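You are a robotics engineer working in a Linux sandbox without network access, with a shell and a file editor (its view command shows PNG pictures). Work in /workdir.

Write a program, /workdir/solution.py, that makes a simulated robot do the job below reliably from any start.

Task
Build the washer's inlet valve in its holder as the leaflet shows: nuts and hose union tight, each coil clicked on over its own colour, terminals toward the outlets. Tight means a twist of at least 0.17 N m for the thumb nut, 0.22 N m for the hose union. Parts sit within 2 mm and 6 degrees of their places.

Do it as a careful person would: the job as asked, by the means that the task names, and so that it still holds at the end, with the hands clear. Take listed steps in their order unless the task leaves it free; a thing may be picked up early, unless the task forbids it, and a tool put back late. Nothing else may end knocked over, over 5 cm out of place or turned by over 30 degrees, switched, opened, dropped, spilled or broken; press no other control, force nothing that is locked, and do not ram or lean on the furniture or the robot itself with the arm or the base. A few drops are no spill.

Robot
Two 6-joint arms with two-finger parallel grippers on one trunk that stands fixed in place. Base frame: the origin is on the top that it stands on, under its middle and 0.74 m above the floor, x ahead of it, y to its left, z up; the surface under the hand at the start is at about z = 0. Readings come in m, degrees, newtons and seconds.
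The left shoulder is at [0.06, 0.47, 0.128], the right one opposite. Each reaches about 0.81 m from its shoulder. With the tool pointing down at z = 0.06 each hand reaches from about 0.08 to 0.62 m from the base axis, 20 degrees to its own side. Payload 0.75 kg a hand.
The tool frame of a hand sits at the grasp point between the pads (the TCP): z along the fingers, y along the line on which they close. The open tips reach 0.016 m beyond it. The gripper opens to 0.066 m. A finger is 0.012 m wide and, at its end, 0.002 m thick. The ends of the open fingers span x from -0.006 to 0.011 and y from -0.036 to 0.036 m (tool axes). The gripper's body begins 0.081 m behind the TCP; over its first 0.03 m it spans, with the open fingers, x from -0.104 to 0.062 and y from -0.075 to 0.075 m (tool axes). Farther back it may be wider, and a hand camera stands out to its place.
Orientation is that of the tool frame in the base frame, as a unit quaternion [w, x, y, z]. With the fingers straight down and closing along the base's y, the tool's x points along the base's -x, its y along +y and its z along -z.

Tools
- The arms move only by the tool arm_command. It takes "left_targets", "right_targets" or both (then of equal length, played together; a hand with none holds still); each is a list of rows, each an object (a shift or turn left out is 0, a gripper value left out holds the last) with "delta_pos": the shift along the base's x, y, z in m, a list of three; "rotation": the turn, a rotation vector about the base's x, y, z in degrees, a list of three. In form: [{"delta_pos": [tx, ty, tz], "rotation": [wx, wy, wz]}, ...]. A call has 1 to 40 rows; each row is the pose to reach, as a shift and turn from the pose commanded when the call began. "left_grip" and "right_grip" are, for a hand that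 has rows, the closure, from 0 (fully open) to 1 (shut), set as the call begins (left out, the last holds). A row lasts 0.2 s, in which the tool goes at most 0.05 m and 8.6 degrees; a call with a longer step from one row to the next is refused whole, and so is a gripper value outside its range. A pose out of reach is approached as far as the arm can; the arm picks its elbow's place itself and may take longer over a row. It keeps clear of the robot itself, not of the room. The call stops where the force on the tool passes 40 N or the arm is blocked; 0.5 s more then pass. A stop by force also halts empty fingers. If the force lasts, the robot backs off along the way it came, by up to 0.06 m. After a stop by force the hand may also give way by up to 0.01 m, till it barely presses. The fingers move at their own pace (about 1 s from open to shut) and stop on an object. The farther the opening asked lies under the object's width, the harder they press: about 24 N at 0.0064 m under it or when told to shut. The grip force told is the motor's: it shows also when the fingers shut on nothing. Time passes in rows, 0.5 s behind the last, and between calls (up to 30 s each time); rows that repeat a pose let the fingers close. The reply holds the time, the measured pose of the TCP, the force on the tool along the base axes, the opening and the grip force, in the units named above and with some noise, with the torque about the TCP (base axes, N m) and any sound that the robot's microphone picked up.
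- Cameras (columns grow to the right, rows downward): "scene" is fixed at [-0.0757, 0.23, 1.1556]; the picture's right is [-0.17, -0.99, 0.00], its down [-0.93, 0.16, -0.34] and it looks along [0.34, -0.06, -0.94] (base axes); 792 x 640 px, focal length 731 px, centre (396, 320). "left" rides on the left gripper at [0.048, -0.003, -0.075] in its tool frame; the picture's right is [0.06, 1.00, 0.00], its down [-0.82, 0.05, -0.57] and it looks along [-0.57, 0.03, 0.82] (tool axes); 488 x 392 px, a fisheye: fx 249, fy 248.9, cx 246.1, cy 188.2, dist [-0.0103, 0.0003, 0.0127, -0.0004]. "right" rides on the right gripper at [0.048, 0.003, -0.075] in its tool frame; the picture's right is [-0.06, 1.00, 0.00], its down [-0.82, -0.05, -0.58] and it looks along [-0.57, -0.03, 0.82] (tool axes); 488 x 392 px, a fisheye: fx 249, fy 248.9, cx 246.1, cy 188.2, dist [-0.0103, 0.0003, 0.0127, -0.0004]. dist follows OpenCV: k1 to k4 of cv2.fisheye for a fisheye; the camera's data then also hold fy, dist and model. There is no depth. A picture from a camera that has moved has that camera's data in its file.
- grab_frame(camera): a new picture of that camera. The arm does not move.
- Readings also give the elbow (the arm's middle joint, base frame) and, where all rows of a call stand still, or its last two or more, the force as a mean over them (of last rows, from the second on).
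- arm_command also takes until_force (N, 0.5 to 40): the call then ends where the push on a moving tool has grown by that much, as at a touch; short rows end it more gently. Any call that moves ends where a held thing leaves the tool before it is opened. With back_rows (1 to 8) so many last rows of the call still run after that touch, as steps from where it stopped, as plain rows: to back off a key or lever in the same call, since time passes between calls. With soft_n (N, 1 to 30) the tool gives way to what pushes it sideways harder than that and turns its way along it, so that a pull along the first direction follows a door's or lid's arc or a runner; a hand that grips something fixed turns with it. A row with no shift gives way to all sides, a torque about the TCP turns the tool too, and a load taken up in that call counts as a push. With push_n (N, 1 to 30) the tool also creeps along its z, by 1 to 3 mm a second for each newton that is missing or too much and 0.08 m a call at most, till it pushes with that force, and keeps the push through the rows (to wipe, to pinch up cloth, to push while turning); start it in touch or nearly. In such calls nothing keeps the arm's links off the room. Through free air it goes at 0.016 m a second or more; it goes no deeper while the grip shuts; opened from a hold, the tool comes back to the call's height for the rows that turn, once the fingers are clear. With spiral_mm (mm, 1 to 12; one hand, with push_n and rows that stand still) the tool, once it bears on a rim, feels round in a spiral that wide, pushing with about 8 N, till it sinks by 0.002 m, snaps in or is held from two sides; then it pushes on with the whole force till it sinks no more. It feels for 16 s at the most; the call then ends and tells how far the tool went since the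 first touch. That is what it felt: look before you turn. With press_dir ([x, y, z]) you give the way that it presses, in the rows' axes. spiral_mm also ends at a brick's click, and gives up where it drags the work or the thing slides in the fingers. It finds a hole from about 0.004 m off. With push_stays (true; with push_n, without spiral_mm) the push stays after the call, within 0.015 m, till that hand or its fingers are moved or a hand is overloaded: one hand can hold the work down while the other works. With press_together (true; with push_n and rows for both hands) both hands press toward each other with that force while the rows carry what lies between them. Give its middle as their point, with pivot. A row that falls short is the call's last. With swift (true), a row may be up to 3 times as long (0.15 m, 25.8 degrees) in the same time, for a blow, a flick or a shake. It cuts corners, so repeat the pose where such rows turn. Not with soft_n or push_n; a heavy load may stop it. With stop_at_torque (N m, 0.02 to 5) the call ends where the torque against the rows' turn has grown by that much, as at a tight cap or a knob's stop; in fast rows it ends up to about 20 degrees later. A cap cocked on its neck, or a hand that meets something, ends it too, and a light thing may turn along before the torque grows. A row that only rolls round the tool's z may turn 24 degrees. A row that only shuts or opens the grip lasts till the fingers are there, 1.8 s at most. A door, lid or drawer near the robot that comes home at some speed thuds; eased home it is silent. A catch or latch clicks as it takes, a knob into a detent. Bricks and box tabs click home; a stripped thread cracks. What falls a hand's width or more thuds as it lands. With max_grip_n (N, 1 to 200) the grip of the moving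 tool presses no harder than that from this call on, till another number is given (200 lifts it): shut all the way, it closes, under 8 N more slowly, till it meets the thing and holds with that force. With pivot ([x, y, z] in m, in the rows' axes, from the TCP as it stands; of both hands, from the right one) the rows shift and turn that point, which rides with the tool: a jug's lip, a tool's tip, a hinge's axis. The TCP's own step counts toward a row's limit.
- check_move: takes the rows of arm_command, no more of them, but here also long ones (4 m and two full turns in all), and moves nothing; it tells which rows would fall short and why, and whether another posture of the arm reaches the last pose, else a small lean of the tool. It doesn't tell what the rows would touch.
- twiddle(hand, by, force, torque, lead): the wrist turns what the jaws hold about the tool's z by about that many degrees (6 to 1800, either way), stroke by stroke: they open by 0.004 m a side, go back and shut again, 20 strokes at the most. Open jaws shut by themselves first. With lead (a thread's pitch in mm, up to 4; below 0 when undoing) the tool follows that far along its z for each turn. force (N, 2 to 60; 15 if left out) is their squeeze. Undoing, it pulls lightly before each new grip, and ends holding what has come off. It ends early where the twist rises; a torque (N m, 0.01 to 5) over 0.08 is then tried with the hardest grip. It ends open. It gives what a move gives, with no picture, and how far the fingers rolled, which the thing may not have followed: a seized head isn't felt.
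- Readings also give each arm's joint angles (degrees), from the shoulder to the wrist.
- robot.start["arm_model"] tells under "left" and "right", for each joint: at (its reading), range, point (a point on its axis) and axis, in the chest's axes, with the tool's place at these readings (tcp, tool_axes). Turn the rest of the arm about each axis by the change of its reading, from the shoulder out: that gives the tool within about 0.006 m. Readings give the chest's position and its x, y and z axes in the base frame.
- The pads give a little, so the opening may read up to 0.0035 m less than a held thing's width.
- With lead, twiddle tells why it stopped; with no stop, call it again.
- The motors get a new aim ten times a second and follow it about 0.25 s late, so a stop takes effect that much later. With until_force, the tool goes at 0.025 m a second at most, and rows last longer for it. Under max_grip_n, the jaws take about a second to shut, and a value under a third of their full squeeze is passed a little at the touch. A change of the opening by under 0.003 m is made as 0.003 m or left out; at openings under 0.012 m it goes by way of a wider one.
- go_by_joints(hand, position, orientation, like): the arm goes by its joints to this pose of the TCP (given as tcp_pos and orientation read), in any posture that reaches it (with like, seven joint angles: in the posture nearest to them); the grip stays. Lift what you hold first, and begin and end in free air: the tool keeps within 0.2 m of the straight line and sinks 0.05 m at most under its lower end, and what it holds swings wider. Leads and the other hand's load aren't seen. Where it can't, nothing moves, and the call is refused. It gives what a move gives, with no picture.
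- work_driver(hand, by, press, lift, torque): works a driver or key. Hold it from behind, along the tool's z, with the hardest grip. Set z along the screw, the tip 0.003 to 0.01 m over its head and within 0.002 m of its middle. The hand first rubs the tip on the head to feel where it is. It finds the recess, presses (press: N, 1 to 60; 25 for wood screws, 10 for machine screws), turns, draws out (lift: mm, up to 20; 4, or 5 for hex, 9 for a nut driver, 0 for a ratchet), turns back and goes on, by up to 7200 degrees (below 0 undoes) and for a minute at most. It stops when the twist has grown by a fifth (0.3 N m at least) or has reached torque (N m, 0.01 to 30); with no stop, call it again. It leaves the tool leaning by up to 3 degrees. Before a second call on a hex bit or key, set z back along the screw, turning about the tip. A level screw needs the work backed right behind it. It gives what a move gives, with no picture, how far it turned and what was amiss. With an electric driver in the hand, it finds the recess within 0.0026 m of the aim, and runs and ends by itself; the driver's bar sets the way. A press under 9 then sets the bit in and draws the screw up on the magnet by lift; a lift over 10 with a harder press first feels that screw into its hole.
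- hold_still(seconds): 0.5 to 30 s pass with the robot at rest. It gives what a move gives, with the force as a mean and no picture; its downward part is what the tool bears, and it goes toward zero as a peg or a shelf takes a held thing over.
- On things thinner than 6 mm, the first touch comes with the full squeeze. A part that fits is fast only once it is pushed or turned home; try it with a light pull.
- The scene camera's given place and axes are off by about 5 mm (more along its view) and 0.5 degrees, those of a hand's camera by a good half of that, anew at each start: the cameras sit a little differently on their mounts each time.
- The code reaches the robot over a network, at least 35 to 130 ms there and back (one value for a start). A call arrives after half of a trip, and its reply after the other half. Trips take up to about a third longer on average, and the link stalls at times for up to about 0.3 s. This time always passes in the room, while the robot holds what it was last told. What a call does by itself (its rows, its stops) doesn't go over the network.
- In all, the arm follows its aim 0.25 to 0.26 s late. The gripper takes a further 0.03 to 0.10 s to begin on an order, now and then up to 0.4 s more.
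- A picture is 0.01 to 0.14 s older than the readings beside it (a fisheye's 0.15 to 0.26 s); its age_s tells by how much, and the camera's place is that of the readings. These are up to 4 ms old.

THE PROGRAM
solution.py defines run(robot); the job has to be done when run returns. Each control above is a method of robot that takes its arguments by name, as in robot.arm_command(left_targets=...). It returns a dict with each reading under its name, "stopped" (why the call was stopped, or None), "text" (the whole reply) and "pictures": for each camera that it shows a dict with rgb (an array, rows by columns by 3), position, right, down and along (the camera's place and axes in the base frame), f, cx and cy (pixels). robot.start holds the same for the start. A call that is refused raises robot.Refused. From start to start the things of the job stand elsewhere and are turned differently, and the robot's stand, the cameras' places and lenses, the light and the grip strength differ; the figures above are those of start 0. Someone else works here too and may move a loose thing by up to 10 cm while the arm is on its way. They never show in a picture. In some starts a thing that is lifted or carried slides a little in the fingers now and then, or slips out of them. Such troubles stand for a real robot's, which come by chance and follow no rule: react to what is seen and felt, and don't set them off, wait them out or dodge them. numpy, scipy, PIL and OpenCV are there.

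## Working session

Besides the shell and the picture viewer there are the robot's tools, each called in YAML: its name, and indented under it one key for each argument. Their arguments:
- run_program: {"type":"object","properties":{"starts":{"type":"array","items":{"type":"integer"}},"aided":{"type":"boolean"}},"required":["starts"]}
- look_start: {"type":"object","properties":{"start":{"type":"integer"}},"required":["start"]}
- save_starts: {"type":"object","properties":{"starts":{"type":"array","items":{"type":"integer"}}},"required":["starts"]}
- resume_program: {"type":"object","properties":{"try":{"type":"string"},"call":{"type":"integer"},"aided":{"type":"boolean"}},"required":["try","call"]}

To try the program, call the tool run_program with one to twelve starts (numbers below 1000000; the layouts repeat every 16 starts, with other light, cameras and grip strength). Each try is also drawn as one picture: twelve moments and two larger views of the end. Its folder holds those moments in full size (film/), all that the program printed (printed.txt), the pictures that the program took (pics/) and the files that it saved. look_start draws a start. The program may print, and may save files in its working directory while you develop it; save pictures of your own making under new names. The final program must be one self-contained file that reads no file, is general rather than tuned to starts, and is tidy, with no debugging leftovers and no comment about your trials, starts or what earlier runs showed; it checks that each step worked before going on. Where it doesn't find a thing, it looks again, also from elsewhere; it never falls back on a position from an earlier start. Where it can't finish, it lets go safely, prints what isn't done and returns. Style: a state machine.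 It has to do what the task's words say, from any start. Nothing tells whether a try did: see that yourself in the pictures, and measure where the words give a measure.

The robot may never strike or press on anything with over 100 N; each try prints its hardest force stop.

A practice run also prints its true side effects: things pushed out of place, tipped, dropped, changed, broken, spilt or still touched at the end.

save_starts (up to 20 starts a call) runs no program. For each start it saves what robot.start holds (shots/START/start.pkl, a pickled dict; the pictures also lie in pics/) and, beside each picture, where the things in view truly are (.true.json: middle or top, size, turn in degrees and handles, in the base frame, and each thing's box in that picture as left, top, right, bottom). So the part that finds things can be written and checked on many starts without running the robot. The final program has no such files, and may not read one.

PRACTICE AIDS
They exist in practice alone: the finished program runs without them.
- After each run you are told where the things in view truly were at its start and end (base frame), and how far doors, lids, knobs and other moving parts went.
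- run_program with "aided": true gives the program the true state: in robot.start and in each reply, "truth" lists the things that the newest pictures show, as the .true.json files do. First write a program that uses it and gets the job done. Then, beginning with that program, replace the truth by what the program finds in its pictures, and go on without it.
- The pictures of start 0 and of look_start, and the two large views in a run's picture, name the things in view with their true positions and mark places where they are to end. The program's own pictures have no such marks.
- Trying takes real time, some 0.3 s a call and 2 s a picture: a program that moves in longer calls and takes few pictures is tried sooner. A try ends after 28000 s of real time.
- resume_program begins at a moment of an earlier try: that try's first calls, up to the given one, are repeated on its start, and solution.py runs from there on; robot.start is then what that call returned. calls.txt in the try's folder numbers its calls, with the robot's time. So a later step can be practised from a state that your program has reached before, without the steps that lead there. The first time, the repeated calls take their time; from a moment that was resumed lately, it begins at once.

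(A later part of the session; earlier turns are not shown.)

View /workdir/v/m.png

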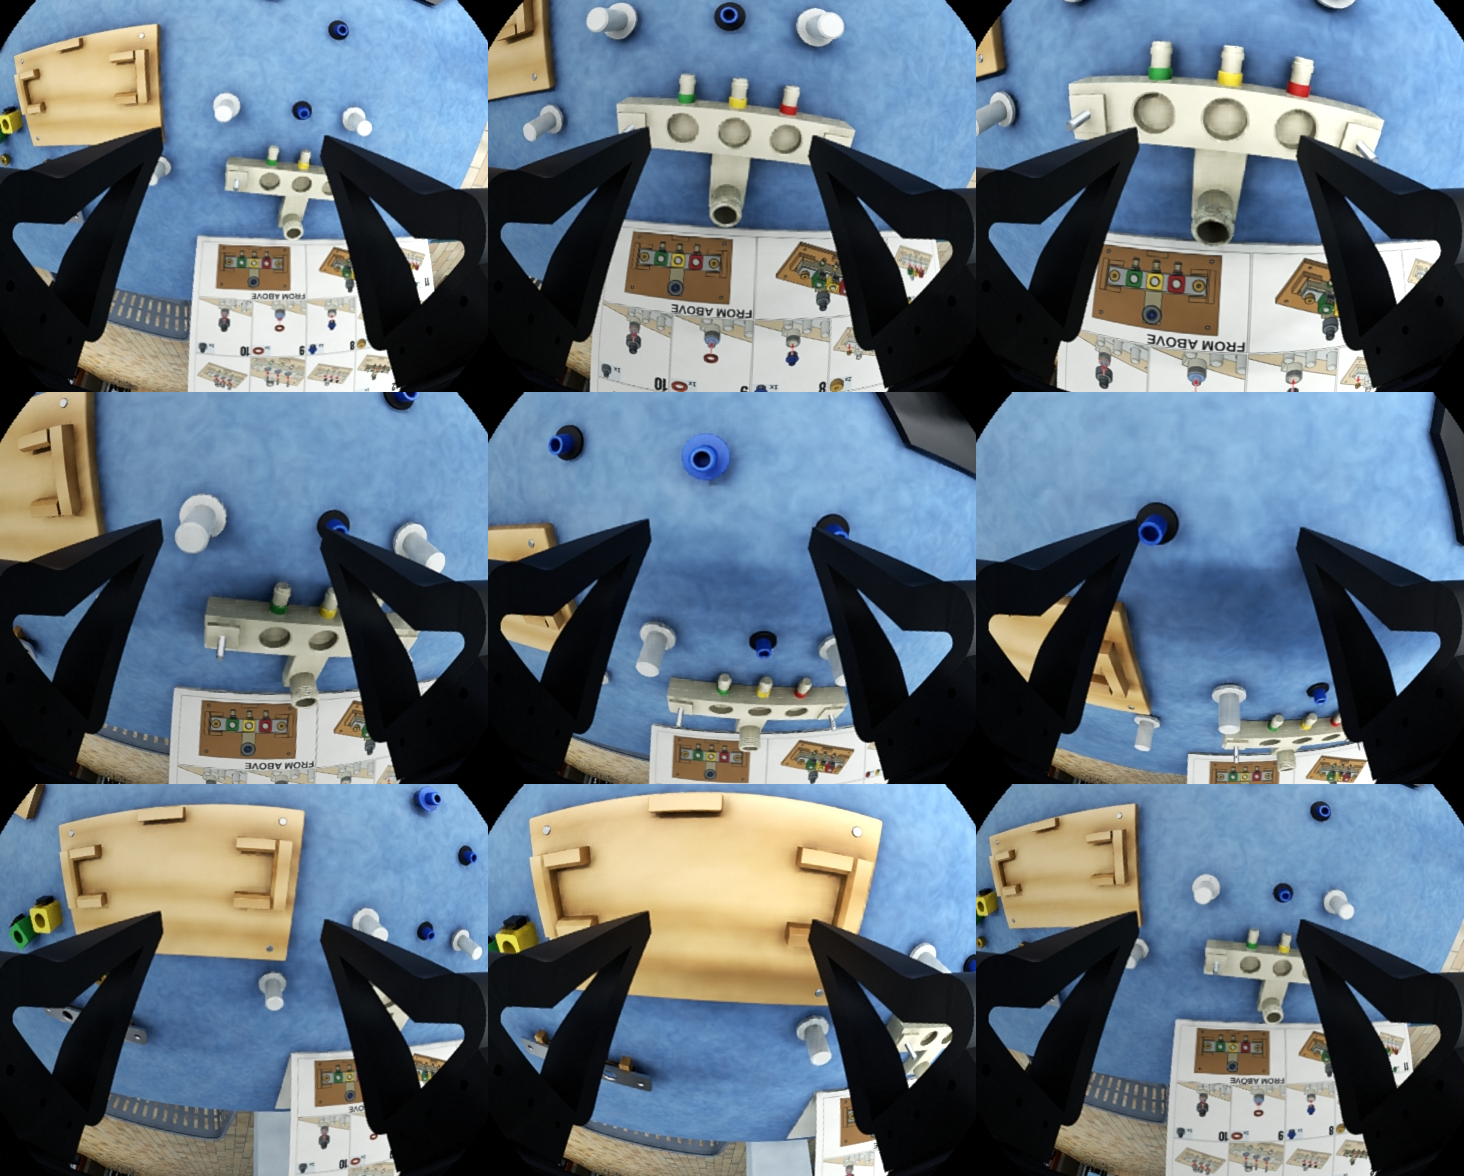

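View /workdir/v/m2.png

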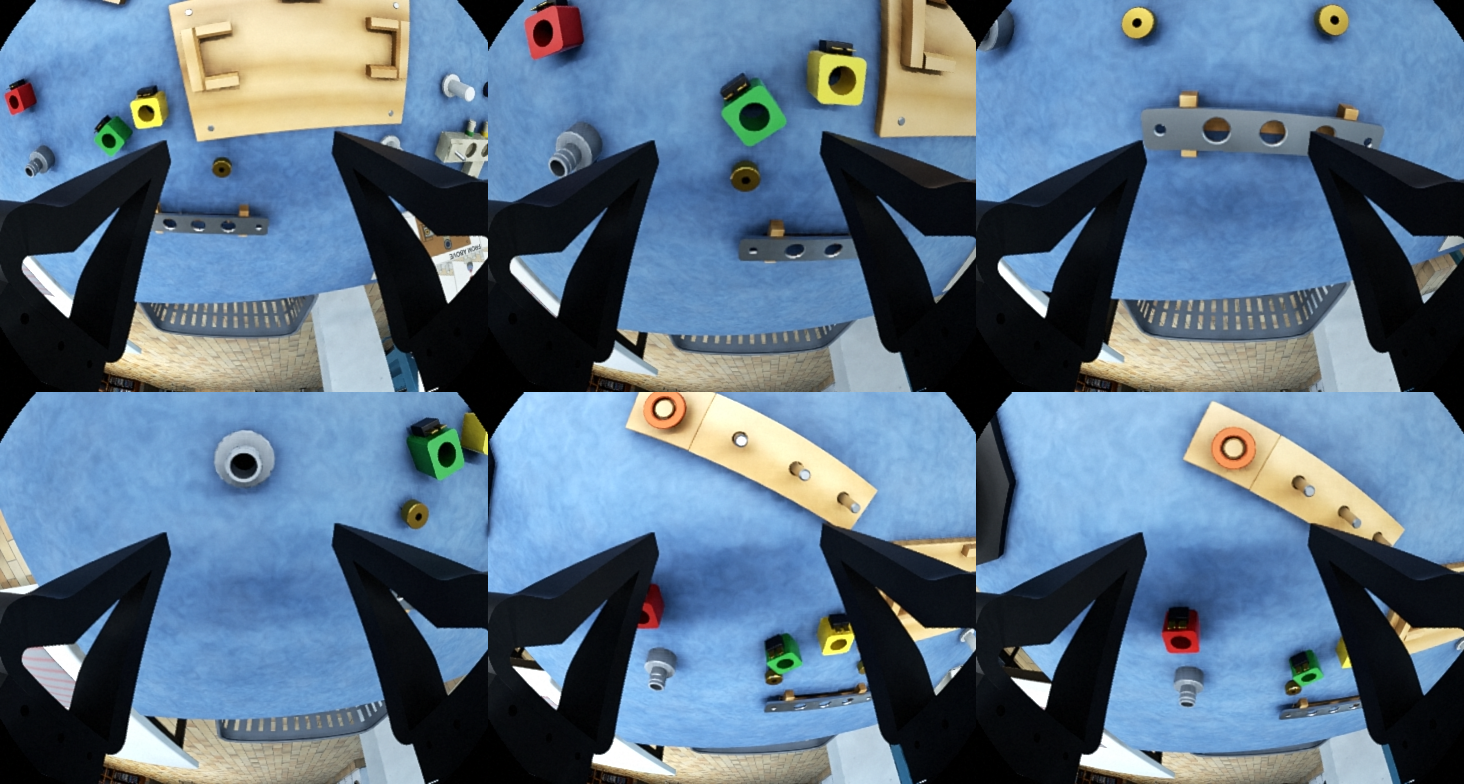

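```bash
cd /workdir; mkdir -p exp; cat > exp/base.py <<'EOF'
import numpy as np, pickle, time
from scipy.spatial.transform import Rotation as Rot
DOWN=np.array([[-1,0,0],[0,1,0],[0,0,-1.]])
def Rq(q): return Rot.from_quat([q[1],q[2],q[3],q[0]]).as_matrix()
def RV(x,y,z): return Rot.from_rotvec([x,y,z],degrees=True).as_matrix()
class X:
    def __init__(s,robot):
        s.r=robot; st=robot.start; s.log=[{'kind':'start',**{k:v for k,v in st.items() if k!='pictures'}}]; s.last=st
        s.cmd={h:[np.array(st[h+'_tcp_pos']),Rq(st[h+'_orientation'])] for h in('left','right')}
    def go(s,h,p,R=DOWN,grip=None,hold=0,tag='',**kw):
        p0,R0=s.cmd[h]; d=np.array(p)-p0; w=Rot.from_matrix(R@R0.T).as_rotvec(degrees=True)
        n=int(max(np.linalg.norm(d)/0.035,np.linalg.norm(w)/8))+1
        rows=[{'delta_pos':list(d*i/n),'rotation':list(w*i/n)} for i in range(1,n+1)]
        rows+=[rows[-1]]*hold
        a={h+'_targets':rows}
        if grip is not None: a[h+'_grip']=grip
        r=s.r.arm_command(**a,**kw); s.cmd[h]=[np.array(p,float),R]
        if r['stopped']: print('STOP',r['stopped'])
        s.rec(r,h,tag); return r
    def rec(s,r,h,tag):
        s.last=r; s.log.append({'kind':'move','hand':h,'tag':tag,'cmd':[x.copy() for x in s.cmd[h]],**{k:v for k,v in r.items() if k!='pictures'}})
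    def hold(s,h,t=0.5,tag='hold'):
        r=s.r.hold_still(seconds=t); s.rec(r,h,tag); return r
    def pic(s,c,tag=''):
        r=s.r.grab_frame(camera=c); s.log.append({'kind':'pic','cam':c,'tag':tag,'pic':r['pictures'][c],'truth':r.get('truth'),'read':{k:v for k,v in s.last.items() if k!='pictures'}}); return r
    def save(s): pickle.dump(s.log,open('log.pkl','wb'))
EOF
cat > exp/e2.py <<'EOF'
def run(robot):
    x=X(robot)
    x.go('right',[0.3,-0.25,0.22])
    P=np.array([0.27,0.10,0.09])
    x.go('left',P,tag='first'); x.pic('left','first')
    for i in range(3): x.hold('left',1.0); x.pic('left','hold')
    for ax in range(3):
        for k in list(range(2,17,2))+list(range(14,-17,-2))+list(range(-14,1,2)):
            p=P.copy(); p[ax]+=k*0.001
            x.go('left',p,tag='step%d'%ax,hold=1); x.pic('left','step%d'%ax)
    x.save()
EOF
cat exp/base.py exp/e2.py > solution.py
```

```text
(no output)
```

run_program:
  starts: [0]

```text
start 0: the program ran to its end; ended at 115 s after 201 calls; force stops 0; side effects: none; picture: runs/004_start0/film.png
truly, at the start (base frame, m): valve body middle [0.435, 0.371, 0.024], turned -92.0 degrees; diaphragm middle [0.177, 0.224, 0.008], turned -85.0 degrees; plunger middle [0.188, -0.09, 0.02], turned -123.0 degrees; guide tube middle [0.41, 0.188, 0.021], turned -79.0 degrees; diaphragm middle [0.328, 0.362, 0.008], turned -112.0 degrees; plunger middle [0.166, -0.124, 0.02], turned -123.0 degrees; guide tube middle [0.328, 0.275, 0.021], turned -99.0 degrees; diaphragm middle [0.228, 0.392, 0.008], turned -93.0 degrees; plunger middle [0.144, -0.157, 0.02], turned -123.0 degrees; guide tube middle [0.329, 0.426, 0.021], turned -105.0 degrees; clamp plate middle [0.493, -0.064, 0.016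], turned -100.0 degrees; inlet strainer middle [0.19, 0.314, 0.014], turned -122.0 degrees; seal ring middle [0.118, -0.196, 0.025], turned -123.0 degrees; red coil middle [0.263, -0.257, 0.013], turned -93.0 degrees; yellow coil middle [0.327, -0.078, 0.013], turned -94.0 degrees; green coil middle [0.348, -0.135, 0.013], turned -60.0 degrees
truly, at the end (base frame, m): valve body middle [0.435, 0.371, 0.024], turned -92.0 degrees; diaphragm middle [0.177, 0.224, 0.008], turned -85.0 degrees; plunger middle [0.188, -0.09, 0.02], turned -123.0 degrees; guide tube middle [0.41, 0.188, 0.021], turned -79.0 degrees; diaphragm middle [0.328, 0.362, 0.008], turned -112.0 degrees; plunger middle [0.166, -0.124, 0.02], turned -123.0 degrees; guide tube middle [0.328, 0.275, 0.021], turned -99.0 degrees; diaphragm middle [0.228, 0.392, 0.008], turned -93.0 degrees; plunger middle [0.144, -0.157, 0.02], turned -123.0 degrees; guide tube middle [0.329, 0.426, 0.021], turned -105.0 degrees; clamp plate middle [0.493, -0.064, 0.016], turned -100.0 degrees; inlet strainer middle [0.19, 0.314, 0.014], turned -122.0 degrees; seal ring middle [0.118, -0.196, 0.025], turned -123.0 degrees; red coil middle [0.263, -0.257, 0.013], turned -93.0 degrees; yellow coil middle [0.327, -0.078, 0.013], turned -94.0 degrees; green coil middle [0.348, -0.135, 0.013], turned -60.0 degrees
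```

```bash
cd /workdir; cat > kin.py <<'EOF'
import numpy as np
from scipy.spatial.transform import Rotation as Rot
def rv(v): return Rot.from_rotvec(v).as_matrix()
def Rq(q): return Rot.from_quat([q[1],q[2],q[3],q[0]]).as_matrix()
IDX=[0,1,3,4,5,6]
class Kin:
    def __init__(s,m,chest):
        s.q0=np.radians(np.array(m['at'])[IDX]); s.P=np.array(m['point'])[IDX]+chest; s.A=np.array(m['axis'],float)[IDX]; s.A/=np.linalg.norm(s.A,axis=1)[:,None]
        s.p=np.array(m['tcp'])+chest; R=np.array(m['tool_axes']).T; u,_,v=np.linalg.svd(R); s.R=u@v
    def fk(s,q,full=False):
        R=np.eye(3);t=np.zeros(3);ax=[];pt=[]
        for i in range(6):
            ax.append(R@s.A[i]);pt.append(R@s.P[i]+t)
            r=rv(s.A[i]*(q[i]-s.q0[i])); t=t+R@(s.P[i]-r@s.P[i]); R=R@r
        p=R@s.p+t; R=R@s.R
        if full:
            ax=np.array(ax);pt=np.array(pt)
            return p,R,np.vstack([np.cross(ax,p-pt).T,ax.T]),pt
        return p,R
    def ik(s,p,R,q):
        q=np.array(q,float)
        for i in range(30):
            pp,RR,J,_=s.fk(q,True); e=np.r_[p-pp,Rot.from_matrix(R@RR.T).as_rotvec()]
            q+=np.linalg.solve(J,e)
            if np.abs(e).max()<1e-7: break
        return q
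def campose(pic):
    R=np.array([pic['right'],pic['down'],pic['along']]).T; u,_,v=np.linalg.svd(R); return np.array(pic['position']),u@v
EOF
python3 -c "
import pickle,numpy as np
from kin import *
np.set_printoptions(precision=2,suppress=True,linewidth=200)
L=pickle.load(open('runs/004_start0/log.pkl','rb'))
K=Kin(L[0]['arm_model']['left'],np.array(L[0]['chest position']))
n=0
for e in L:
    if e['kind']=='move' and e['hand']=='left':
        n+=1
        if n>5 and n%2: continue
        q=np.radians(np.array(e['left_joint angles'])[IDX]); qc=K.ik(*e['cmd'],q); qa=K.ik(np.array(e['left_tcp_pos']),Rq(e['left_orientation']),q)
        print(e['tag'],(e['cmd'][0]-[.27,.1,.09])*1000,(np.array(e['left_tcp_pos'])-[.27,.1,.09])*1000,np.degrees(qc-qa),np.degrees(q),e['left_wrist_force'])
"
```

```text
first [0. 0. 0.] [-1.3  1.9  4.6] [-0.05  0.65 -0.05  0.06 -0.7  -0.19] [60.5 16.5 93.9  0.  69.6 60.5] [-0.3, -0.3, 2.5]
hold [0. 0. 0.] [-1.3  1.7  2.8] [-0.09  0.44 -0.09  0.12 -0.54 -0.25] [60.5 16.7 94.   0.  69.5 60.5] [-0.5, 1.0, 1.7]
hold [0. 0. 0.] [-1.4  1.7  2.5] [-0.1   0.43 -0.14  0.12 -0.49 -0.15] [60.5 16.7 94.   0.  69.5 60.5] [-0.3, 1.1, 1.5]
hold [0. 0. 0.] [-1.4  1.8  2.3] [-0.1   0.43 -0.18  0.12 -0.45 -0.14] [60.5 16.7 94.   0.  69.5 60.5] [-0.9, 1.0, 2.2]
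step0 [2. 0. 0.] [-1.3  1.9  1.6] [-0.29  0.47 -0.38  0.07 -0.44 -0.32] [60.5 16.8 94.   0.  69.5 60.5] [-2.1, 2.7, -0.2]
step0 [4. 0. 0.] [0.9 0.9 0.5] [-0.37  0.58 -0.77  0.15  0.41 -0.42] [60.3 17.  94.  -0.1 68.9 60.3] [0.9, -1.8, 1.5]
step0 [8. 0. 0.] [3.6 2.6 0.2] [-0.4   0.93 -1.38  0.15  0.66 -0.57] [59.9 17.  94.  -0.1 68.9 59.9] [-3.1, 3.9, 0.0]
step0 [12.  0.  0.] [8.4 2.9 0.2] [-0.28  0.91 -1.36  0.15  0.66 -0.45] [59.3 17.3 93.5 -0.1 68.9 59.3] [-3.1, 5.5, -1.4]
step0 [16.  0.  0.] [12.3  3.4  0.2] [-0.25  1.   -1.5   0.15  0.71 -0.3 ] [58.8 17.6 93.1 -0.1 69.1 58.8] [-3.8, 5.6, -1.4]
step0 [12.  0.  0.] [12.4  3.4  0.2] [ 0.22  0.63 -0.92  0.15  0.51  0.05] [58.8 17.6 93.1 -0.1 69.1 58.9] [0.7, -1.5, 1.2]
step0 [8. 0. 0.] [ 8.5  1.9 -0.6] [ 0.09  0.28 -0.54  0.21  0.38 -0.1 ] [59.3 17.6 93.2 -0.1 69.1 59.4] [2.4, -4.0, 0.3]
step0 [4. 0. 0.] [ 4.5  2.7 -3.1] [ 0.18 -0.12 -0.45  0.14  0.12  0.01] [59.8 17.6 93.8 -0.1 69.1 59.9] [2.6, -5.1, 1.0]
step0 [0. 0. 0.] [ 1.2  4.  -6.2] [ 0.36 -0.46 -0.58  0.11  0.17  0.21] [60.1 17.6 94.5 -0.1 68.8 60.2] [4.1, -7.6, -1.3]
step0 [-4.  0.  0.] [-3.9  3.7 -7. ] [ 0.21 -0.46 -0.74  0.1   0.34  0.06] [60.7 17.3 95.1 -0.1 68.5 60.8] [4.6, -8.4, -0.2]
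step0 [-8.  0.  0.] [-7.8  3.7 -7.8] [ 0.23 -0.53 -0.81  0.09  0.47  0.08] [61.2 16.9 95.7 -0.1 68.2 61.3] [4.7, -7.9, -0.4]
step0 [-12.   0.   0.] [-12.    4.2  -6.1] [ 0.19 -0.28 -0.83  0.19  0.3   0.  ] [61.7 16.4 96.2 -0.1 68.2 61.8] [3.6, -6.6, -0.5]
step0 [-16.   0.   0.] [-16.5   3.2  -6.3] [ 0.06 -0.41 -0.68  0.18  0.28 -0.12] [62.3 16.2 96.5 -0.1 68.1 62.4] [3.5, -6.9, -0.8]
step0 [-12.   0.   0.] [-16.5   3.1  -6. ] [-0.43 -0.08 -1.12  0.18  0.39 -0.5 ] [62.3 16.2 96.5 -0.2 68.1 62.3] [-0.1, -0.1, -1.7]
step0 [-8.  0.  0.] [-11.2   3.2  -4. ] [-0.25  0.29 -1.27  0.18  0.67 -0.43] [61.6 16.2 96.1 -0.2 68.1 61.7] [-0.8, 2.9, -2.3]
step0 [-4.  0.  0.] [-6.7  1.9 -0.3] [-0.31  0.66 -1.06  0.26  0.67 -0.41] [61.2 16.2 95.4 -0.2 68.3 61.2] [-4.4, 4.2, -0.8]
step0 [0. 0. 0.] [-3.3  2.8 -0.3] [-0.32  0.86 -1.36  0.26  0.77 -0.41] [60.7 16.3 95.2 -0.2 68.3 60.7] [-3.2, 4.7, -0.8]
step1 [0. 4. 0.] [-0.3  5.4 -0.8] [-0.03  0.25 -0.55  0.21  0.41 -0.11] [60.2 16.3 95.3 -0.2 68.3 60.2] [2.7, -3.2, 0.6]
step1 [0. 8. 0.] [-1.2  9.9 -4.8] [-0.1  -0.28 -0.56  0.2   0.29 -0.18] [60.  16.3 96.2 -0.2 68.2 60. ] [3.0, -6.0, 0.1]
step1 [ 0. 12.  0.] [-1.9 13.5 -6.1] [-0.22 -0.54 -0.46  0.22  0.19 -0.31] [59.8 15.9 97.  -0.2 67.9 59.9] [3.8, -7.2, -0.3]
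step1 [ 0. 16.  0.] [-3.2 17.4 -6. ] [-0.34 -0.47 -0.55  0.12  0.15 -0.38] [59.7 15.2 98.  -0.2 67.7 59.7] [3.7, -7.0, 0.3]
step1 [ 0. 12.  0.] [-3.1 17.3 -5.7] [-0.1   0.16 -1.43  0.22  0.46 -0.19] [59.7 15.2 98.  -0.2 67.7 59.7] [-0.6, 1.0, -2.2]
step1 [0. 8. 0.] [-1.3 12.8 -1.4] [ 0.05  0.75 -1.41  0.28  0.68 -0.16] [59.8 15.2 97.1 -0.2 67.7 59.9] [-2.1, 4.8, -1.2]
step1 [0. 4. 0.] [-1.2  8.4 -0.9] [ 0.04  0.87 -1.5   0.26  0.9  -0.17] [60.1 15.7 96.2 -0.2 67.9 60.2] [-3.5, 5.4, -1.3]
step1 [0. 0. 0.] [-0.5  4.  -0.9] [ 0.09  0.76 -1.33  0.26  0.84 -0.12] [60.3 16.4 95.2 -0.2 68.2 60.4] [-2.1, 5.6, -1.7]
step1 [ 0. -4.  0.] [-1.4 -0.1 -1.3] [-0.02  0.8  -1.48  0.26  0.95 -0.23] [60.7 16.9 94.4 -0.2 68.5 60.8] [-2.5, 5.5, -0.9]
step1 [ 0. -8.  0.] [-0.7 -3.4  0.2] [ 0.1   0.95 -1.42  0.26  0.73 -0.1 ] [60.8 17.5 93.3 -0.2 69.  60.9] [-3.7, 5.9, -0.3]
step1 [  0. -12.   0.] [-1.  -7.7 -1. ] [ 0.04  0.86 -1.52  0.26  0.93 -0.16] [61.1 18.2 92.4 -0.2 69.2 61.3] [-3.2, 5.4, -1.2]
step1 [  0. -16.   0.] [ -1.5 -11.8  -2.2] [-0.    0.71 -1.55  0.21  0.95 -0.19] [61.5 18.9 91.5 -0.2 69.5 61.6] [-3.1, 6.0, -1.0]
step1 [  0. -12.   0.] [ -2.4 -10.4  -3.5] [-0.3   0.07 -0.82  0.28  0.5  -0.51] [61.5 18.9 91.8 -0.2 69.5 61.6] [2.0, -4.0, -0.1]
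step1 [ 0. -8.  0.] [-2.8 -7.2 -6.2] [-0.38 -0.46 -0.56  0.24  0.36 -0.47] [61.3 18.9 92.4 -0.2 69.4 61.3] [2.5, -6.9, 0.1]
step1 [ 0. -4.  0.] [-2.2 -2.9 -6.8] [-0.3  -0.67 -0.37  0.26  0.13 -0.39] [61.  18.4 93.3 -0.2 69.2 61. ] [3.9, -7.9, -0.4]
step1 [0. 0. 0.] [-2.5  1.8 -6.9] [-0.29 -0.55 -0.59  0.27  0.22 -0.39] [60.7 17.7 94.4 -0.2 68.8 60.7] [3.9, -6.9, -0.6]
step2 [0. 0. 4.] [-3.1  2.8 -5.7] [-0.28 -0.62 -1.05  0.22  0.6  -0.24] [60.7 17.5 94.4 -0.2 69.1 60.7] [-0.4, -1.2, -3.6]
step2 [0. 0. 8.] [-3.2  3.  -2.5] [-0.3  -0.68 -1.12  0.28  0.63 -0.29] [60.7 17.3 94.1 -0.2 69.8 60.6] [0.1, -1.6, -4.0]
step2 [ 0.  0. 12.] [-3.1  3.7  2.2] [-0.24 -0.51 -1.23  0.28  0.57 -0.22] [60.7 16.9 93.8 -0.2 70.5 60.6] [-0.2, -0.7, -4.1]
step2 [ 0.  0. 16.] [-2.7  3.3  5.4] [-0.22 -0.64 -1.19  0.28  0.67 -0.2 ] [60.6 16.8 93.3 -0.2 71.1 60.6] [0.0, -0.2, -4.0]
step2 [ 0.  0. 12.] [-2.3  3.1  5.9] [-0.16 -0.37 -0.69  0.22 -0.01 -0.12] [60.6 16.7 93.3 -0.2 71.  60.6] [1.8, -3.3, -1.7]
step2 [0. 0. 8.] [-1.5  1.6  4.7] [-0.15 -0.02 -0.64  0.18  0.36 -0.1 ] [60.6 16.7 93.6 -0.2 70.  60.5] [2.0, -4.5, 0.3]
step2 [0. 0. 4.] [-1.3  1.6  3.4] [-0.15  0.23 -0.47  0.23  0.1  -0.11] [60.6 16.6 93.9 -0.2 69.6 60.5] [1.9, -4.0, 1.4]
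step2 [0. 0. 0.] [-1.   1.3  1.2] [-0.15  0.53 -0.56  0.26  0.3  -0.24] [60.6 16.6 94.3 -0.2 68.8 60.5] [1.2, -2.5, 2.7]
step2 [ 0.  0. -4.] [-1.   1.6 -1.8] [-0.12  0.8  -0.77  0.25  0.49 -0.21] [60.5 16.7 94.9 -0.2 68.  60.5] [0.5, -0.4, 2.7]
step2 [ 0.  0. -8.] [-1.4  2.  -5.6] [-0.14  0.91 -0.9   0.25  0.51 -0.24] [60.5 16.8 95.5 -0.2 67.3 60.5] [1.1, 0.3, 1.8]
step2 [  0.   0. -12.] [-1.1  1.8 -9.8] [-0.12  0.84 -0.84  0.25  0.52 -0.22] [60.5 17.2 95.8 -0.2 66.6 60.5] [-0.2, -0.6, 3.1]
step2 [  0.   0. -16.] [ -1.4   2.2 -13. ] [-0.13  0.99 -0.9   0.25  0.44 -0.23] [60.5 17.3 96.3 -0.2 66.  60.6] [0.2, -0.5, 2.4]
step2 [  0.   0. -12.] [ -1.7   2.7 -13.4] [-0.09  0.57 -1.17  0.16  0.81 -0.15] [60.5 17.4 96.3 -0.2 66.2 60.5] [-2.9, 4.6, 0.1]
step2 [ 0.  0. -8.] [ -2.3   3.3 -11.7] [-0.15  0.34 -1.28  0.23  0.8  -0.24] [60.5 17.4 95.9 -0.2 66.9 60.5] [-2.2, 2.8, -1.7]
step2 [ 0.  0. -4.] [-2.3  3.4 -9.2] [-0.18  0.04 -1.13  0.3   0.6  -0.29] [60.5 17.4 95.4 -0.2 67.8 60.5] [-0.9, 2.8, -2.5]
step2 [0. 0. 0.] [-2.8  4.5 -8.2] [-0.12 -0.14 -1.47  0.21  0.81 -0.2 ] [60.6 17.3 95.3 -0.2 68.2 60.5] [0.5, -0.6, -2.8]
```

```bash
cd /workdir; cat > exp/e3.py <<'EOF'
CAM=np.array([0.048,0,-0.075])
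def run(robot):
    x=X(robot)
    rng=np.random.default_rng(1)
    def view(h,tgt,pitch,yaw,dist,tag,zmin=0.075,roll=0):
        R=RV(0,0,yaw)@RV(0,-pitch,0)@RV(roll,0,0)@DOWN
        ray=R@np.array([-0.33,0,0.94])
        p=np.array(tgt)-ray*dist-R@CAM
        if p[2]<zmin: p=p-ray*(zmin-p[2])/-ray[2]
        x.go(h,p,R,hold=2); x.pic(h,tag)
    x.go('right',[0.3,-0.3,0.22])
    H=[0.285,0.08,0.01]
    for pitch,yaw,d in [(0,0,.25),(0,0,.16),(-15,0,.18),(-15,-40,.18),(0,-40,.16),(25,-40,.18),(25,0,.18),(0,30,.16),(0,-80,.18),(25,-80,.18),(-10,-120,.18),(0,-60,.22)]:
        view('left',H,pitch,yaw,d,'holder')
    for dy in (-.08,.08):
        for pitch,yaw in [(0,0),(-15,-30),(25,-30),(0,-80)]:
            view('left',[H[0],H[1]+dy,0.01],pitch,yaw,0.12,'holder',zmin=0.06)
    x.go('left',[0.3,0.3,0.15])
    for pitch,yaw,d in [(0,0,.2),(0,0,.13),(-15,0,.13),(20,0,.14),(35,0,.14),(0,-40,.14),(20,-40,.14),(20,30,.14),(0,30,.14),(0,-75,.15),(20,-75,.15)]:
        view('left',[0.425,0.371,0.025],pitch,yaw,d,'body')
    for t,tag in [([0.328,0.275,0.02],'tube'),([0.177,0.224,0.008],'dia'),([0.19,0.314,0.014],'strainer')]:
        for pitch,yaw in [(0,0),(-18,-30),(0,-60),(25,-60),(40,-60),(25,-30)]:
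            view('left',t,pitch,yaw,0.11,tag,zmin=0.065 if tag=='tube' else 0.05)
    x.go('left',[0.3,0.33,0.2])
    for pitch,yaw,d in [(0,0,.25),(0,0,.16),(-15,0,.18),(-15,40,.18),(0,40,.16),(25,40,.18),(0,-30,.16),(0,80,.18),(25,80,.18),(0,60,.22)]:
        view('right',H,pitch,yaw,d,'holder')
    for t,tag in [([0.493,-0.064,0.016],'plate'),([0.39,-0.14,0.005],'nut'),([0.348,-0.135,0.013],'coil'),([0.355,-0.28,0.015],'union'),([0.166,-0.124,0.02],'plunger'),([0.118,-0.196,0.025],'seal')]:
        for pitch,yaw in [(0,0),(-18,30),(0,60),(25,60),(40,50),(25,20)]:
            view('right',t,pitch,yaw,0.11,tag,zmin=0.055)
    x.go('right',[0.3,-0.3,0.2])
    for h in ('left','right'):
        for g in (0.2,0.4,0.6,0.8,1.0):
            x.go(h,x.cmd[h][0],grip=g,hold=5); x.pic(h,'grip')
    x.pic('scene')
    x.save()
EOF
cat exp/base.py exp/e3.py > solution.py
```

```text
(no output)
```

run_program:
  starts: [0]
  aided: true

```text
start 0: the program ran to its end; ended at 221 s after 215 calls; force stops 0; side effects: none; picture: runs/005_start0/film.png
truly, at the start (base frame, m): valve body middle [0.435, 0.371, 0.024], turned -92.0 degrees; diaphragm middle [0.177, 0.224, 0.008], turned -85.0 degrees; plunger middle [0.188, -0.09, 0.02], turned -123.0 degrees; guide tube middle [0.41, 0.188, 0.021], turned -79.0 degrees; diaphragm middle [0.328, 0.362, 0.008], turned -112.0 degrees; plunger middle [0.166, -0.124, 0.02], turned -123.0 degrees; guide tube middle [0.328, 0.275, 0.021], turned -99.0 degrees; diaphragm middle [0.228, 0.392, 0.008], turned -93.0 degrees; plunger middle [0.144, -0.157, 0.02], turned -123.0 degrees; guide tube middle [0.329, 0.426, 0.021], turned -105.0 degrees; clamp plate middle [0.493, -0.064, 0.016], turned -100.0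 degrees; inlet strainer middle [0.19, 0.314, 0.014], turned -122.0 degrees; seal ring middle [0.118, -0.196, 0.025], turned -123.0 degrees; red coil middle [0.263, -0.257, 0.013], turned -93.0 degrees; yellow coil middle [0.327, -0.078, 0.013], turned -94.0 degrees; green coil middle [0.348, -0.135, 0.013], turned -60.0 degrees
truly, at the end (base frame, m): valve body middle [0.435, 0.371, 0.024], turned -92.0 degrees; diaphragm middle [0.177, 0.224, 0.008], turned -85.0 degrees; plunger middle [0.188, -0.09, 0.02], turned -123.0 degrees; guide tube middle [0.41, 0.188, 0.021], turned -79.0 degrees; diaphragm middle [0.328, 0.362, 0.008], turned -112.0 degrees; plunger middle [0.166, -0.124, 0.02], turned -123.0 degrees; guide tube middle [0.328, 0.275, 0.021], turned -99.0 degrees; diaphragm middle [0.228, 0.392, 0.008], turned -93.0 degrees; plunger middle [0.144, -0.157, 0.02], turned -123.0 degrees; guide tube middle [0.329, 0.426, 0.021], turned -105.0 degrees; clamp plate middle [0.459, -0.123, 0.013], turned -131.0 degrees; inlet strainer middle [0.19, 0.314, 0.014], turned -122.0 degrees; seal ring middle [0.118, -0.196, 0.025], turned -123.0 degrees; red coil middle [0.269, -0.235, 0.013], turned -107.0 degrees; yellow coil middle [0.327, -0.078, 0.013], turned -94.0 degrees; green coil middle [0.348, -0.135, 0.013], turned -60.0 degrees
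STOP stopped in row 4 (right hand): the arm was blocked (hand on something outside); the commanded pose is now the measured one
STOP stopped in row 6 (right hand): the arm was blocked; the commanded pose is now the measured one
STOP stopped in row 4 (right hand): the arm was blocked (hand on something outside); the commanded pose is now the measured one
```

```bash
cd /workdir; python3 -c "
import pickle,numpy as np
from PIL import Image,ImageDraw
np.set_printoptions(precision=3,suppress=True,linewidth=200)
L=pickle.load(open('runs/005_start0/log.pkl','rb'))
P=[e for e in L if e['kind']=='pic']
n=0
for e in L:
    if e['kind']=='pic': n+=1
    if e['kind']=='move' and e['stopped']: print(n,e['cmd'][0],e['right_tcp_pos'],e['right_joint angles'],e['right_wrist_force'],e['stopped'][:60])
print([(i,e['tag']) for i,e in enumerate(P) if i==0 or P[i-1]['tag']!=e['tag']])
def m(idx,out,crop,sc,cols):
    w=int((crop[2]-crop[0])*sc);h=int((crop[3]-crop[1])*sc)
    W=Image.new('RGB',(w*cols,h*((len(idx)+cols-1)//cols)))
    for k,i in enumerate(idx):
        im=Image.fromarray(P[i]['pic']['rgb']).crop(crop).resize((w,h),Image.LANCZOS); ImageDraw.Draw(im).text((2,2),str(i),fill='yellow'); W.paste(im,((k%cols)*w,(k//cols)*h))
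    W.save(out)
m(range(31,49),'v/m.png',(170,30,330,200),1.6,6)
m(range(59,95),'v/m2.png',(124,10,364,210),1.0,6)
"
```

```text
76 [ 0.336 -0.139  0.055] [0.3371, -0.2291, 0.0758] [31.5, 35.7, 0.0, 153.6, 161.4, 108.8, -151.6] [-0.7, 0.5, 4.8] stopped in row 4 (right hand): the arm was blocked (hand on 
80 [ 0.35  -0.289  0.055] [0.3377, -0.3164, 0.0863] [-6.1, 40.8, 0.0, 125.2, 78.3, 111.2, -142.0] [0.4, -0.2, 0.3] stopped in row 6 (right hand): the arm was blocked; the comm
81 [ 0.337 -0.301  0.055] [0.3411, -0.3253, 0.1019] [-6.7, 41.5, 0.0, 126.1, 81.2, 116.6, -155.4] [-2.4, -0.7, 0.3] stopped in row 4 (right hand): the arm was blocked (hand on 
[(0, 'holder'), (20, 'body'), (31, 'tube'), (37, 'dia'), (43, 'strainer'), (49, 'holder'), (59, 'plate'), (65, 'nut'), (71, 'coil'), (77, 'union'), (83, 'plunger'), (89, 'seal'), (95, 'grip'), (105, '')]
```

View /workdir/v/m.png

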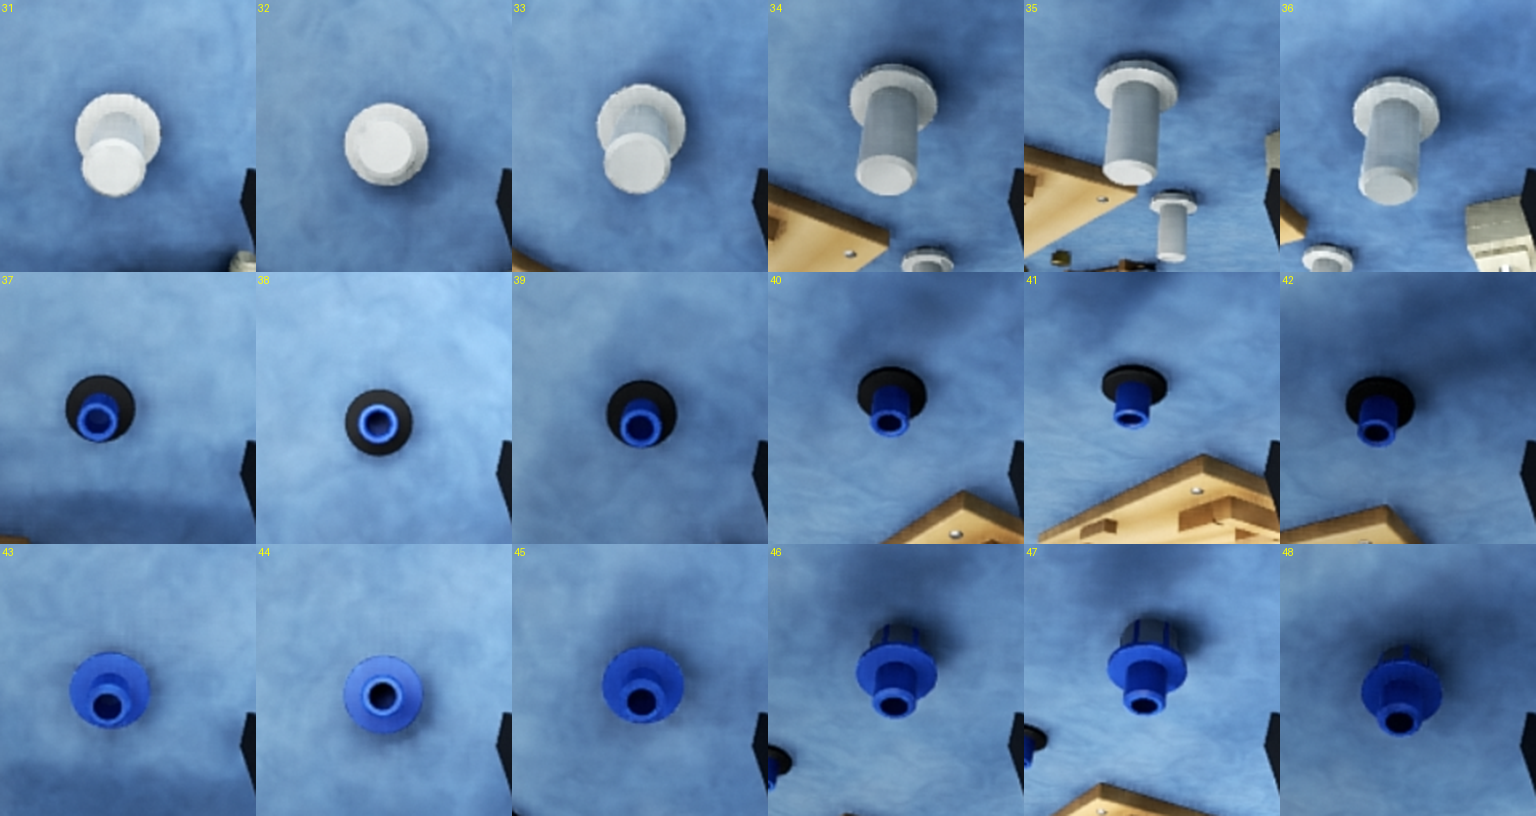

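View /workdir/v/m2.png

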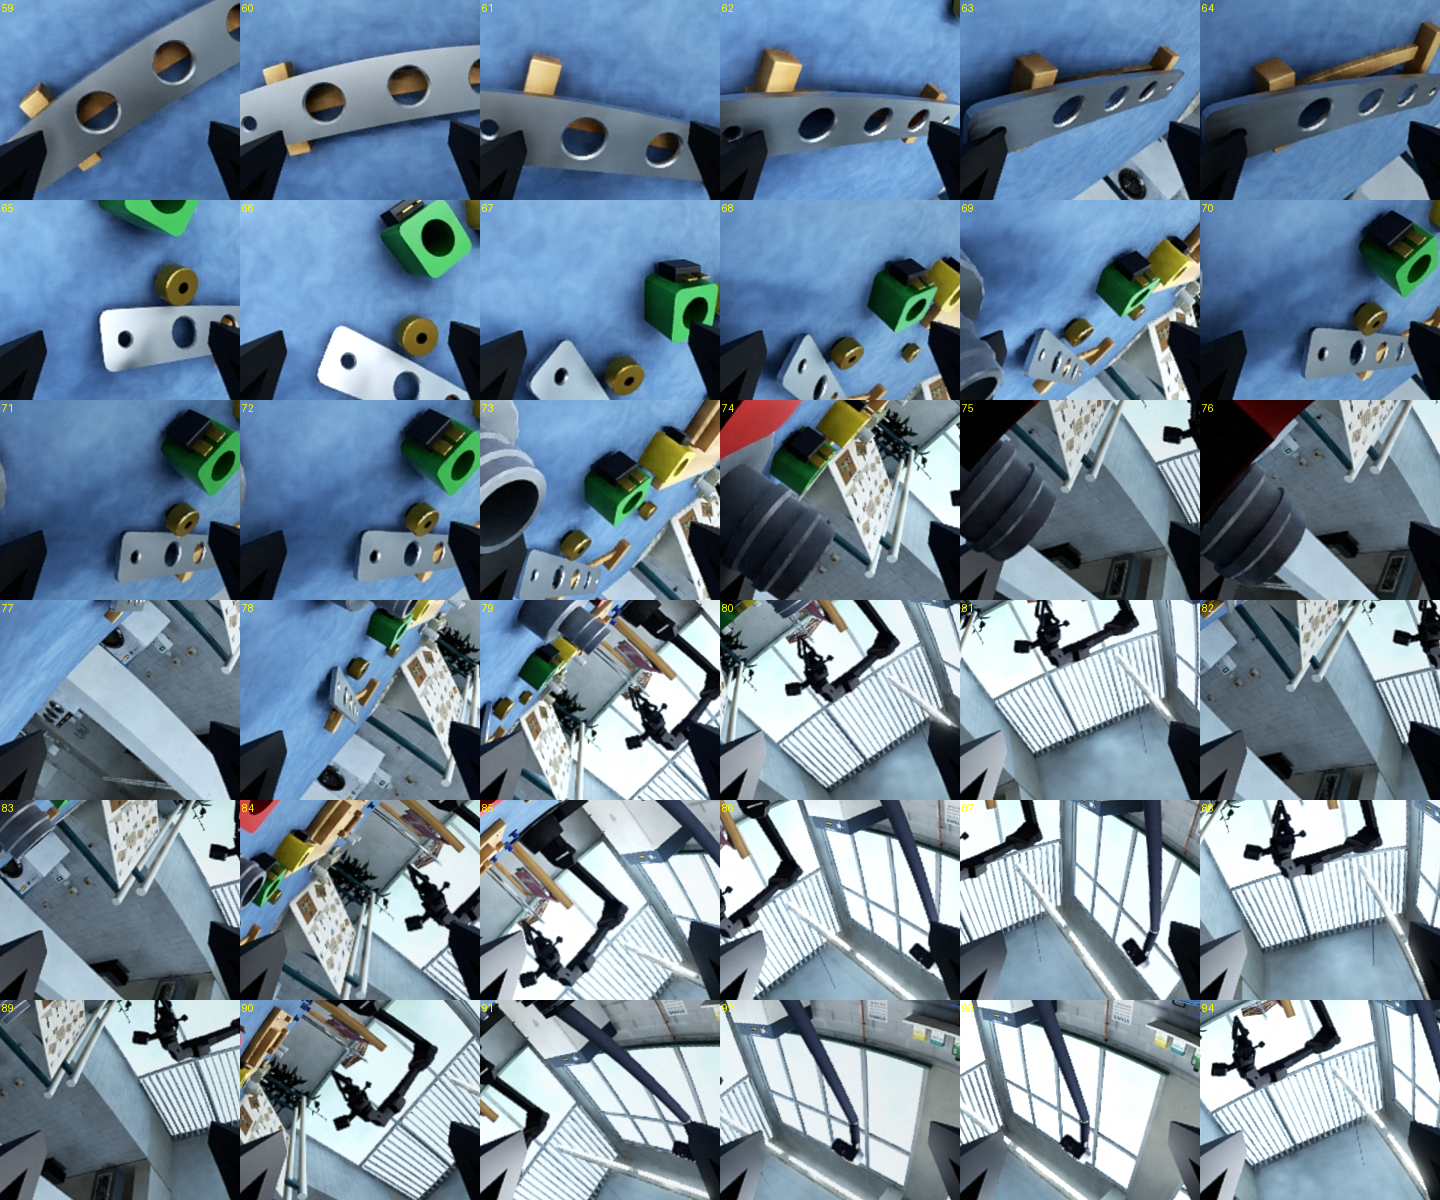

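```bash
cd /workdir; python3 -c "
import pickle,numpy as np
from kin import *
np.set_printoptions(precision=3,suppress=True,linewidth=200)
L=pickle.load(open('runs/005_start0/log.pkl','rb'))
n=0
for e in L:
    if e['kind']=='pic': n+=1
    if e['kind']=='move':
        h=e['hand']
        ex=[l for l in e['text'].split('\n') if not l.startswith(('left','right','chest','time'))]
        if 56<n<68 or (ex and n<60): print(n,e['cmd'][0],np.array(e[h+'_tcp_pos'])-e['cmd'][0],Rot.from_matrix(Rq(e[h+'_orientation'])@e['cmd'][1].T).as_rotvec(degrees=True).round(1),e[h+'_joint angles'],ex)
"
```

```text
57 [0.276 0.031 0.091] [-0.006 -0.04  -0.01 ] [  8.6  21.9 -29.2] [58.8, 18.4, 0.0, 100.7, 29.9, 36.7, -6.9] []
58 [0.273 0.059 0.142] [-0.003 -0.041 -0.002] [  9.4   4.1 -35.8] [64.8, 29.9, 0.0, 64.2, 5.2, 77.3, 39.9] []
59 [ 0.501 -0.064  0.055] [-0.005 -0.042 -0.005] [  7.3  -6.3 -35.9] [40.4, 41.2, 0.0, 61.7, -1.5, 67.7, 76.8] []
60 [ 0.51  -0.054  0.055] [-0.006 -0.041 -0.001] [  2.4 -11.4 -43.8] [38.2, 65.1, 0.0, 14.9, 6.0, 103.5, 53.2] []
61 [ 0.497 -0.057  0.055] [-0.01  -0.044 -0.013] [ 13.    4.4 -43. ] [37.3, 41.5, 0.0, 63.3, 11.0, 66.9, 16.8] []
62 [ 0.488 -0.072  0.055] [-0.008 -0.039 -0.004] [ 22.2  19.  -33.7] [32.7, 28.0, 0.0, 93.4, 42.1, 34.1, -16.8] []
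63 [ 0.476 -0.084  0.055] [-0.003 -0.042 -0.001] [ 30.6  20.  -25.8] [32.9, 22.8, 0.0, 111.1, 104.0, 19.6, -72.4] []
64 [ 0.484 -0.067  0.055] [-0.012 -0.057 -0.006] [ 34.9  -1.2 -16.5] [38.1, 22.0, 0.0, 109.0, 61.9, 5.8, -16.6] []
65 [ 0.394 -0.14   0.055] [-0.012 -0.053 -0.005] [ 21.8 -13.2 -28.5] [39.7, 8.7, 0.0, 119.4, 4.5, 26.8, 65.1] []
66 [ 0.407 -0.13   0.055] [-0.015 -0.053  0.   ] [ 17.7  -5.2 -34.4] [32.8, 20.9, 0.0, 97.2, 20.5, 61.6, 25.1] []
67 [ 0.392 -0.136  0.055] [-0.014 -0.052 -0.006] [ 22.2  14.2 -28.5] [29.9, 18.0, 0.0, 105.8, 31.7, 55.0, -19.4] []
```

```bash
cd /workdir; python3 -c "
import pickle,numpy as np
from kin import *
np.set_printoptions(precision=3,suppress=True,linewidth=200)
L=pickle.load(open('runs/005_start0/log.pkl','rb'))
n=0;pe=0
for e in L:
    if e['kind']=='pic': n+=1
    if e['kind']=='move':
        h=e['hand']
        d=np.array(e[h+'_tcp_pos'])-e['cmd'][0]; w=Rot.from_matrix(Rq(e[h+'_orientation'])@e['cmd'][1].T).as_rotvec(degrees=True)
        if 48<n<58: print(n,e['cmd'][0],d,w.round(1),e[h+'_joint angles'],e['time_s'],e['left_tcp_pos'])
        if n==52: print(e['text'])
"
```

```text
49 [0.3  0.33 0.2 ] [ 0.    -0.005 -0.001] [-0.3  7.3 -0.3] [28.4, -10.5, 0.0, 107.4, 3.8, 89.4, 27.8] 111.9 [0.3, 0.3252, 0.1994]
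49 [0.25 0.08 0.17] [ 0.001 -0.031  0.006] [ 0.2 -0.2  0.2] [69.8, 51.9, 0.0, 16.6, -0.2, 111.2, 69.5] 115.0 [0.3008, 0.3241, 0.201]
50 [0.28  0.08  0.085] [ 0.003 -0.031  0.   ] [-0.5 -0.1 -0.2] [66.8, 49.5, 0.0, 39.0, -0.2, 92.0, 66.9] 116.8 [0.301, 0.324, 0.2012]
51 [0.298 0.08  0.104] [-0.003 -0.032 -0.003] [ 0.1 -6.6 -0.5] [63.0, 60.8, 0.0, 14.3, 8.0, 108.3, 65.7] 117.9 [0.301, 0.324, 0.2013]
52 [0.295 0.089 0.104] [-0.001 -0.042 -0.006] [  2.3  -5.9 -37.2] [63.0, 61.2, 0.0, 14.3, 8.1, 108.7, 62.5] 118.8 [0.3011, 0.3239, 0.2014]
time_s: 118.8
left_tcp_pos: [0.3011, 0.3239, 0.2014]
left_orientation: [-0.066, -0.001, 0.998, -0.003]
left_wrist_force: [-2.7, 2.3, -1.0]
left_torque: [-0.13, -0.14, 0.05]
left_opening: 0.066
left_grasp_force: 0.1
left_joint angles: [28.5, -10.1, 0.0, 106.7, 3.9, 89.9, 28.3]
left_elbow: [0.0649, 0.467, 0.4339]
right_tcp_pos: [0.294, 0.047, 0.0984]
right_orientation: [-0.077, -0.024, 0.997, -0.002]
right_wrist_force: [0.5, 1.5, 1.1]
right_torque: [-0.06, 0.0, -0.02]
right_opening: 0.066
right_grasp_force: 0.0
right_joint angles: [63.0, 61.2, 0.0, 14.3, 8.1, 108.7, 62.5]
right_elbow: [0.1921, -0.2101, 0.22]
right hand out of reach, approached as far as the arm can: row 1 (row 1: the arm is stretched; short by 0.002 m and 3.0 degrees)
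right joints allow a turn about the tool's z of: [110.0, -230.0]
chest position: [0.0001, -0.0, 0.1282]
chest axes: [[1.0, 0.0, 0.0], [0.0, 1.0, 0.0], [0.0, 0.0, 1.0]]
53 [0.281 0.077 0.085] [-0.004 -0.042 -0.016] [  8.4   0.2 -35.8] [66.3, 37.1, 0.0, 65.1, 1.1, 69.6, 61.9] 120.4 [0.3012, 0.3239, 0.2015]
54 [0.247 0.048 0.091] [-0.002 -0.04  -0.01 ] [ 19.7   9.3 -29.7] [74.1, 18.4, 0.0, 100.6, -24.6, 33.8, 86.2] 122.3 [0.3011, 0.3242, 0.2017]
55 [0.281 0.082 0.085] [-0.005 -0.041 -0.003] [  2.8 -10.2 -35.6] [70.7, 42.0, 0.0, 54.2, -10.0, 80.8, 137.7] 125.4 [0.3012, 0.3242, 0.2018]
56 [0.283 0.069 0.104] [-0.005 -0.041 -0.004] [  7.1   7.2 -36.2] [63.4, 36.1, 0.0, 61.1, 8.2, 77.0, 18.2] 129.3 [0.3013, 0.3241, 0.2019]
57 [0.276 0.031 0.091] [-0.006 -0.04  -0.01 ] [  8.6  21.9 -29.2] [58.8, 18.4, 0.0, 100.7, 29.9, 36.7, -6.9] 131.2 [0.3014, 0.3241, 0.2019]
```

```bash
cd /workdir
python3 -c "
import pickle,numpy as np
from PIL import Image,ImageDraw
L=pickle.load(open('runs/005_start0/log.pkl','rb'))
P=[e for e in L if e['kind']=='pic']
def m(idx,out,crop,sc,cols):
    w=int((crop[2]-crop[0])*sc);h=int((crop[3]-crop[1])*sc)
    W=Image.new('RGB',(w*cols,h*((len(idx)+cols-1)//cols)))
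    for k,i in enumerate(idx):
        im=Image.fromarray(P[i]['pic']['rgb']).crop(crop).resize((w,h),Image.LANCZOS); ImageDraw.Draw(im).text((2,2),str(i),fill='yellow'); W.paste(im,((k%cols)*w,(k//cols)*h))
    W.save(out)
m([2,5,14,19,22,24,26,30],'v/m.png',(44,0,444,270),1.9,2)
"
```

```text
(no output)
```

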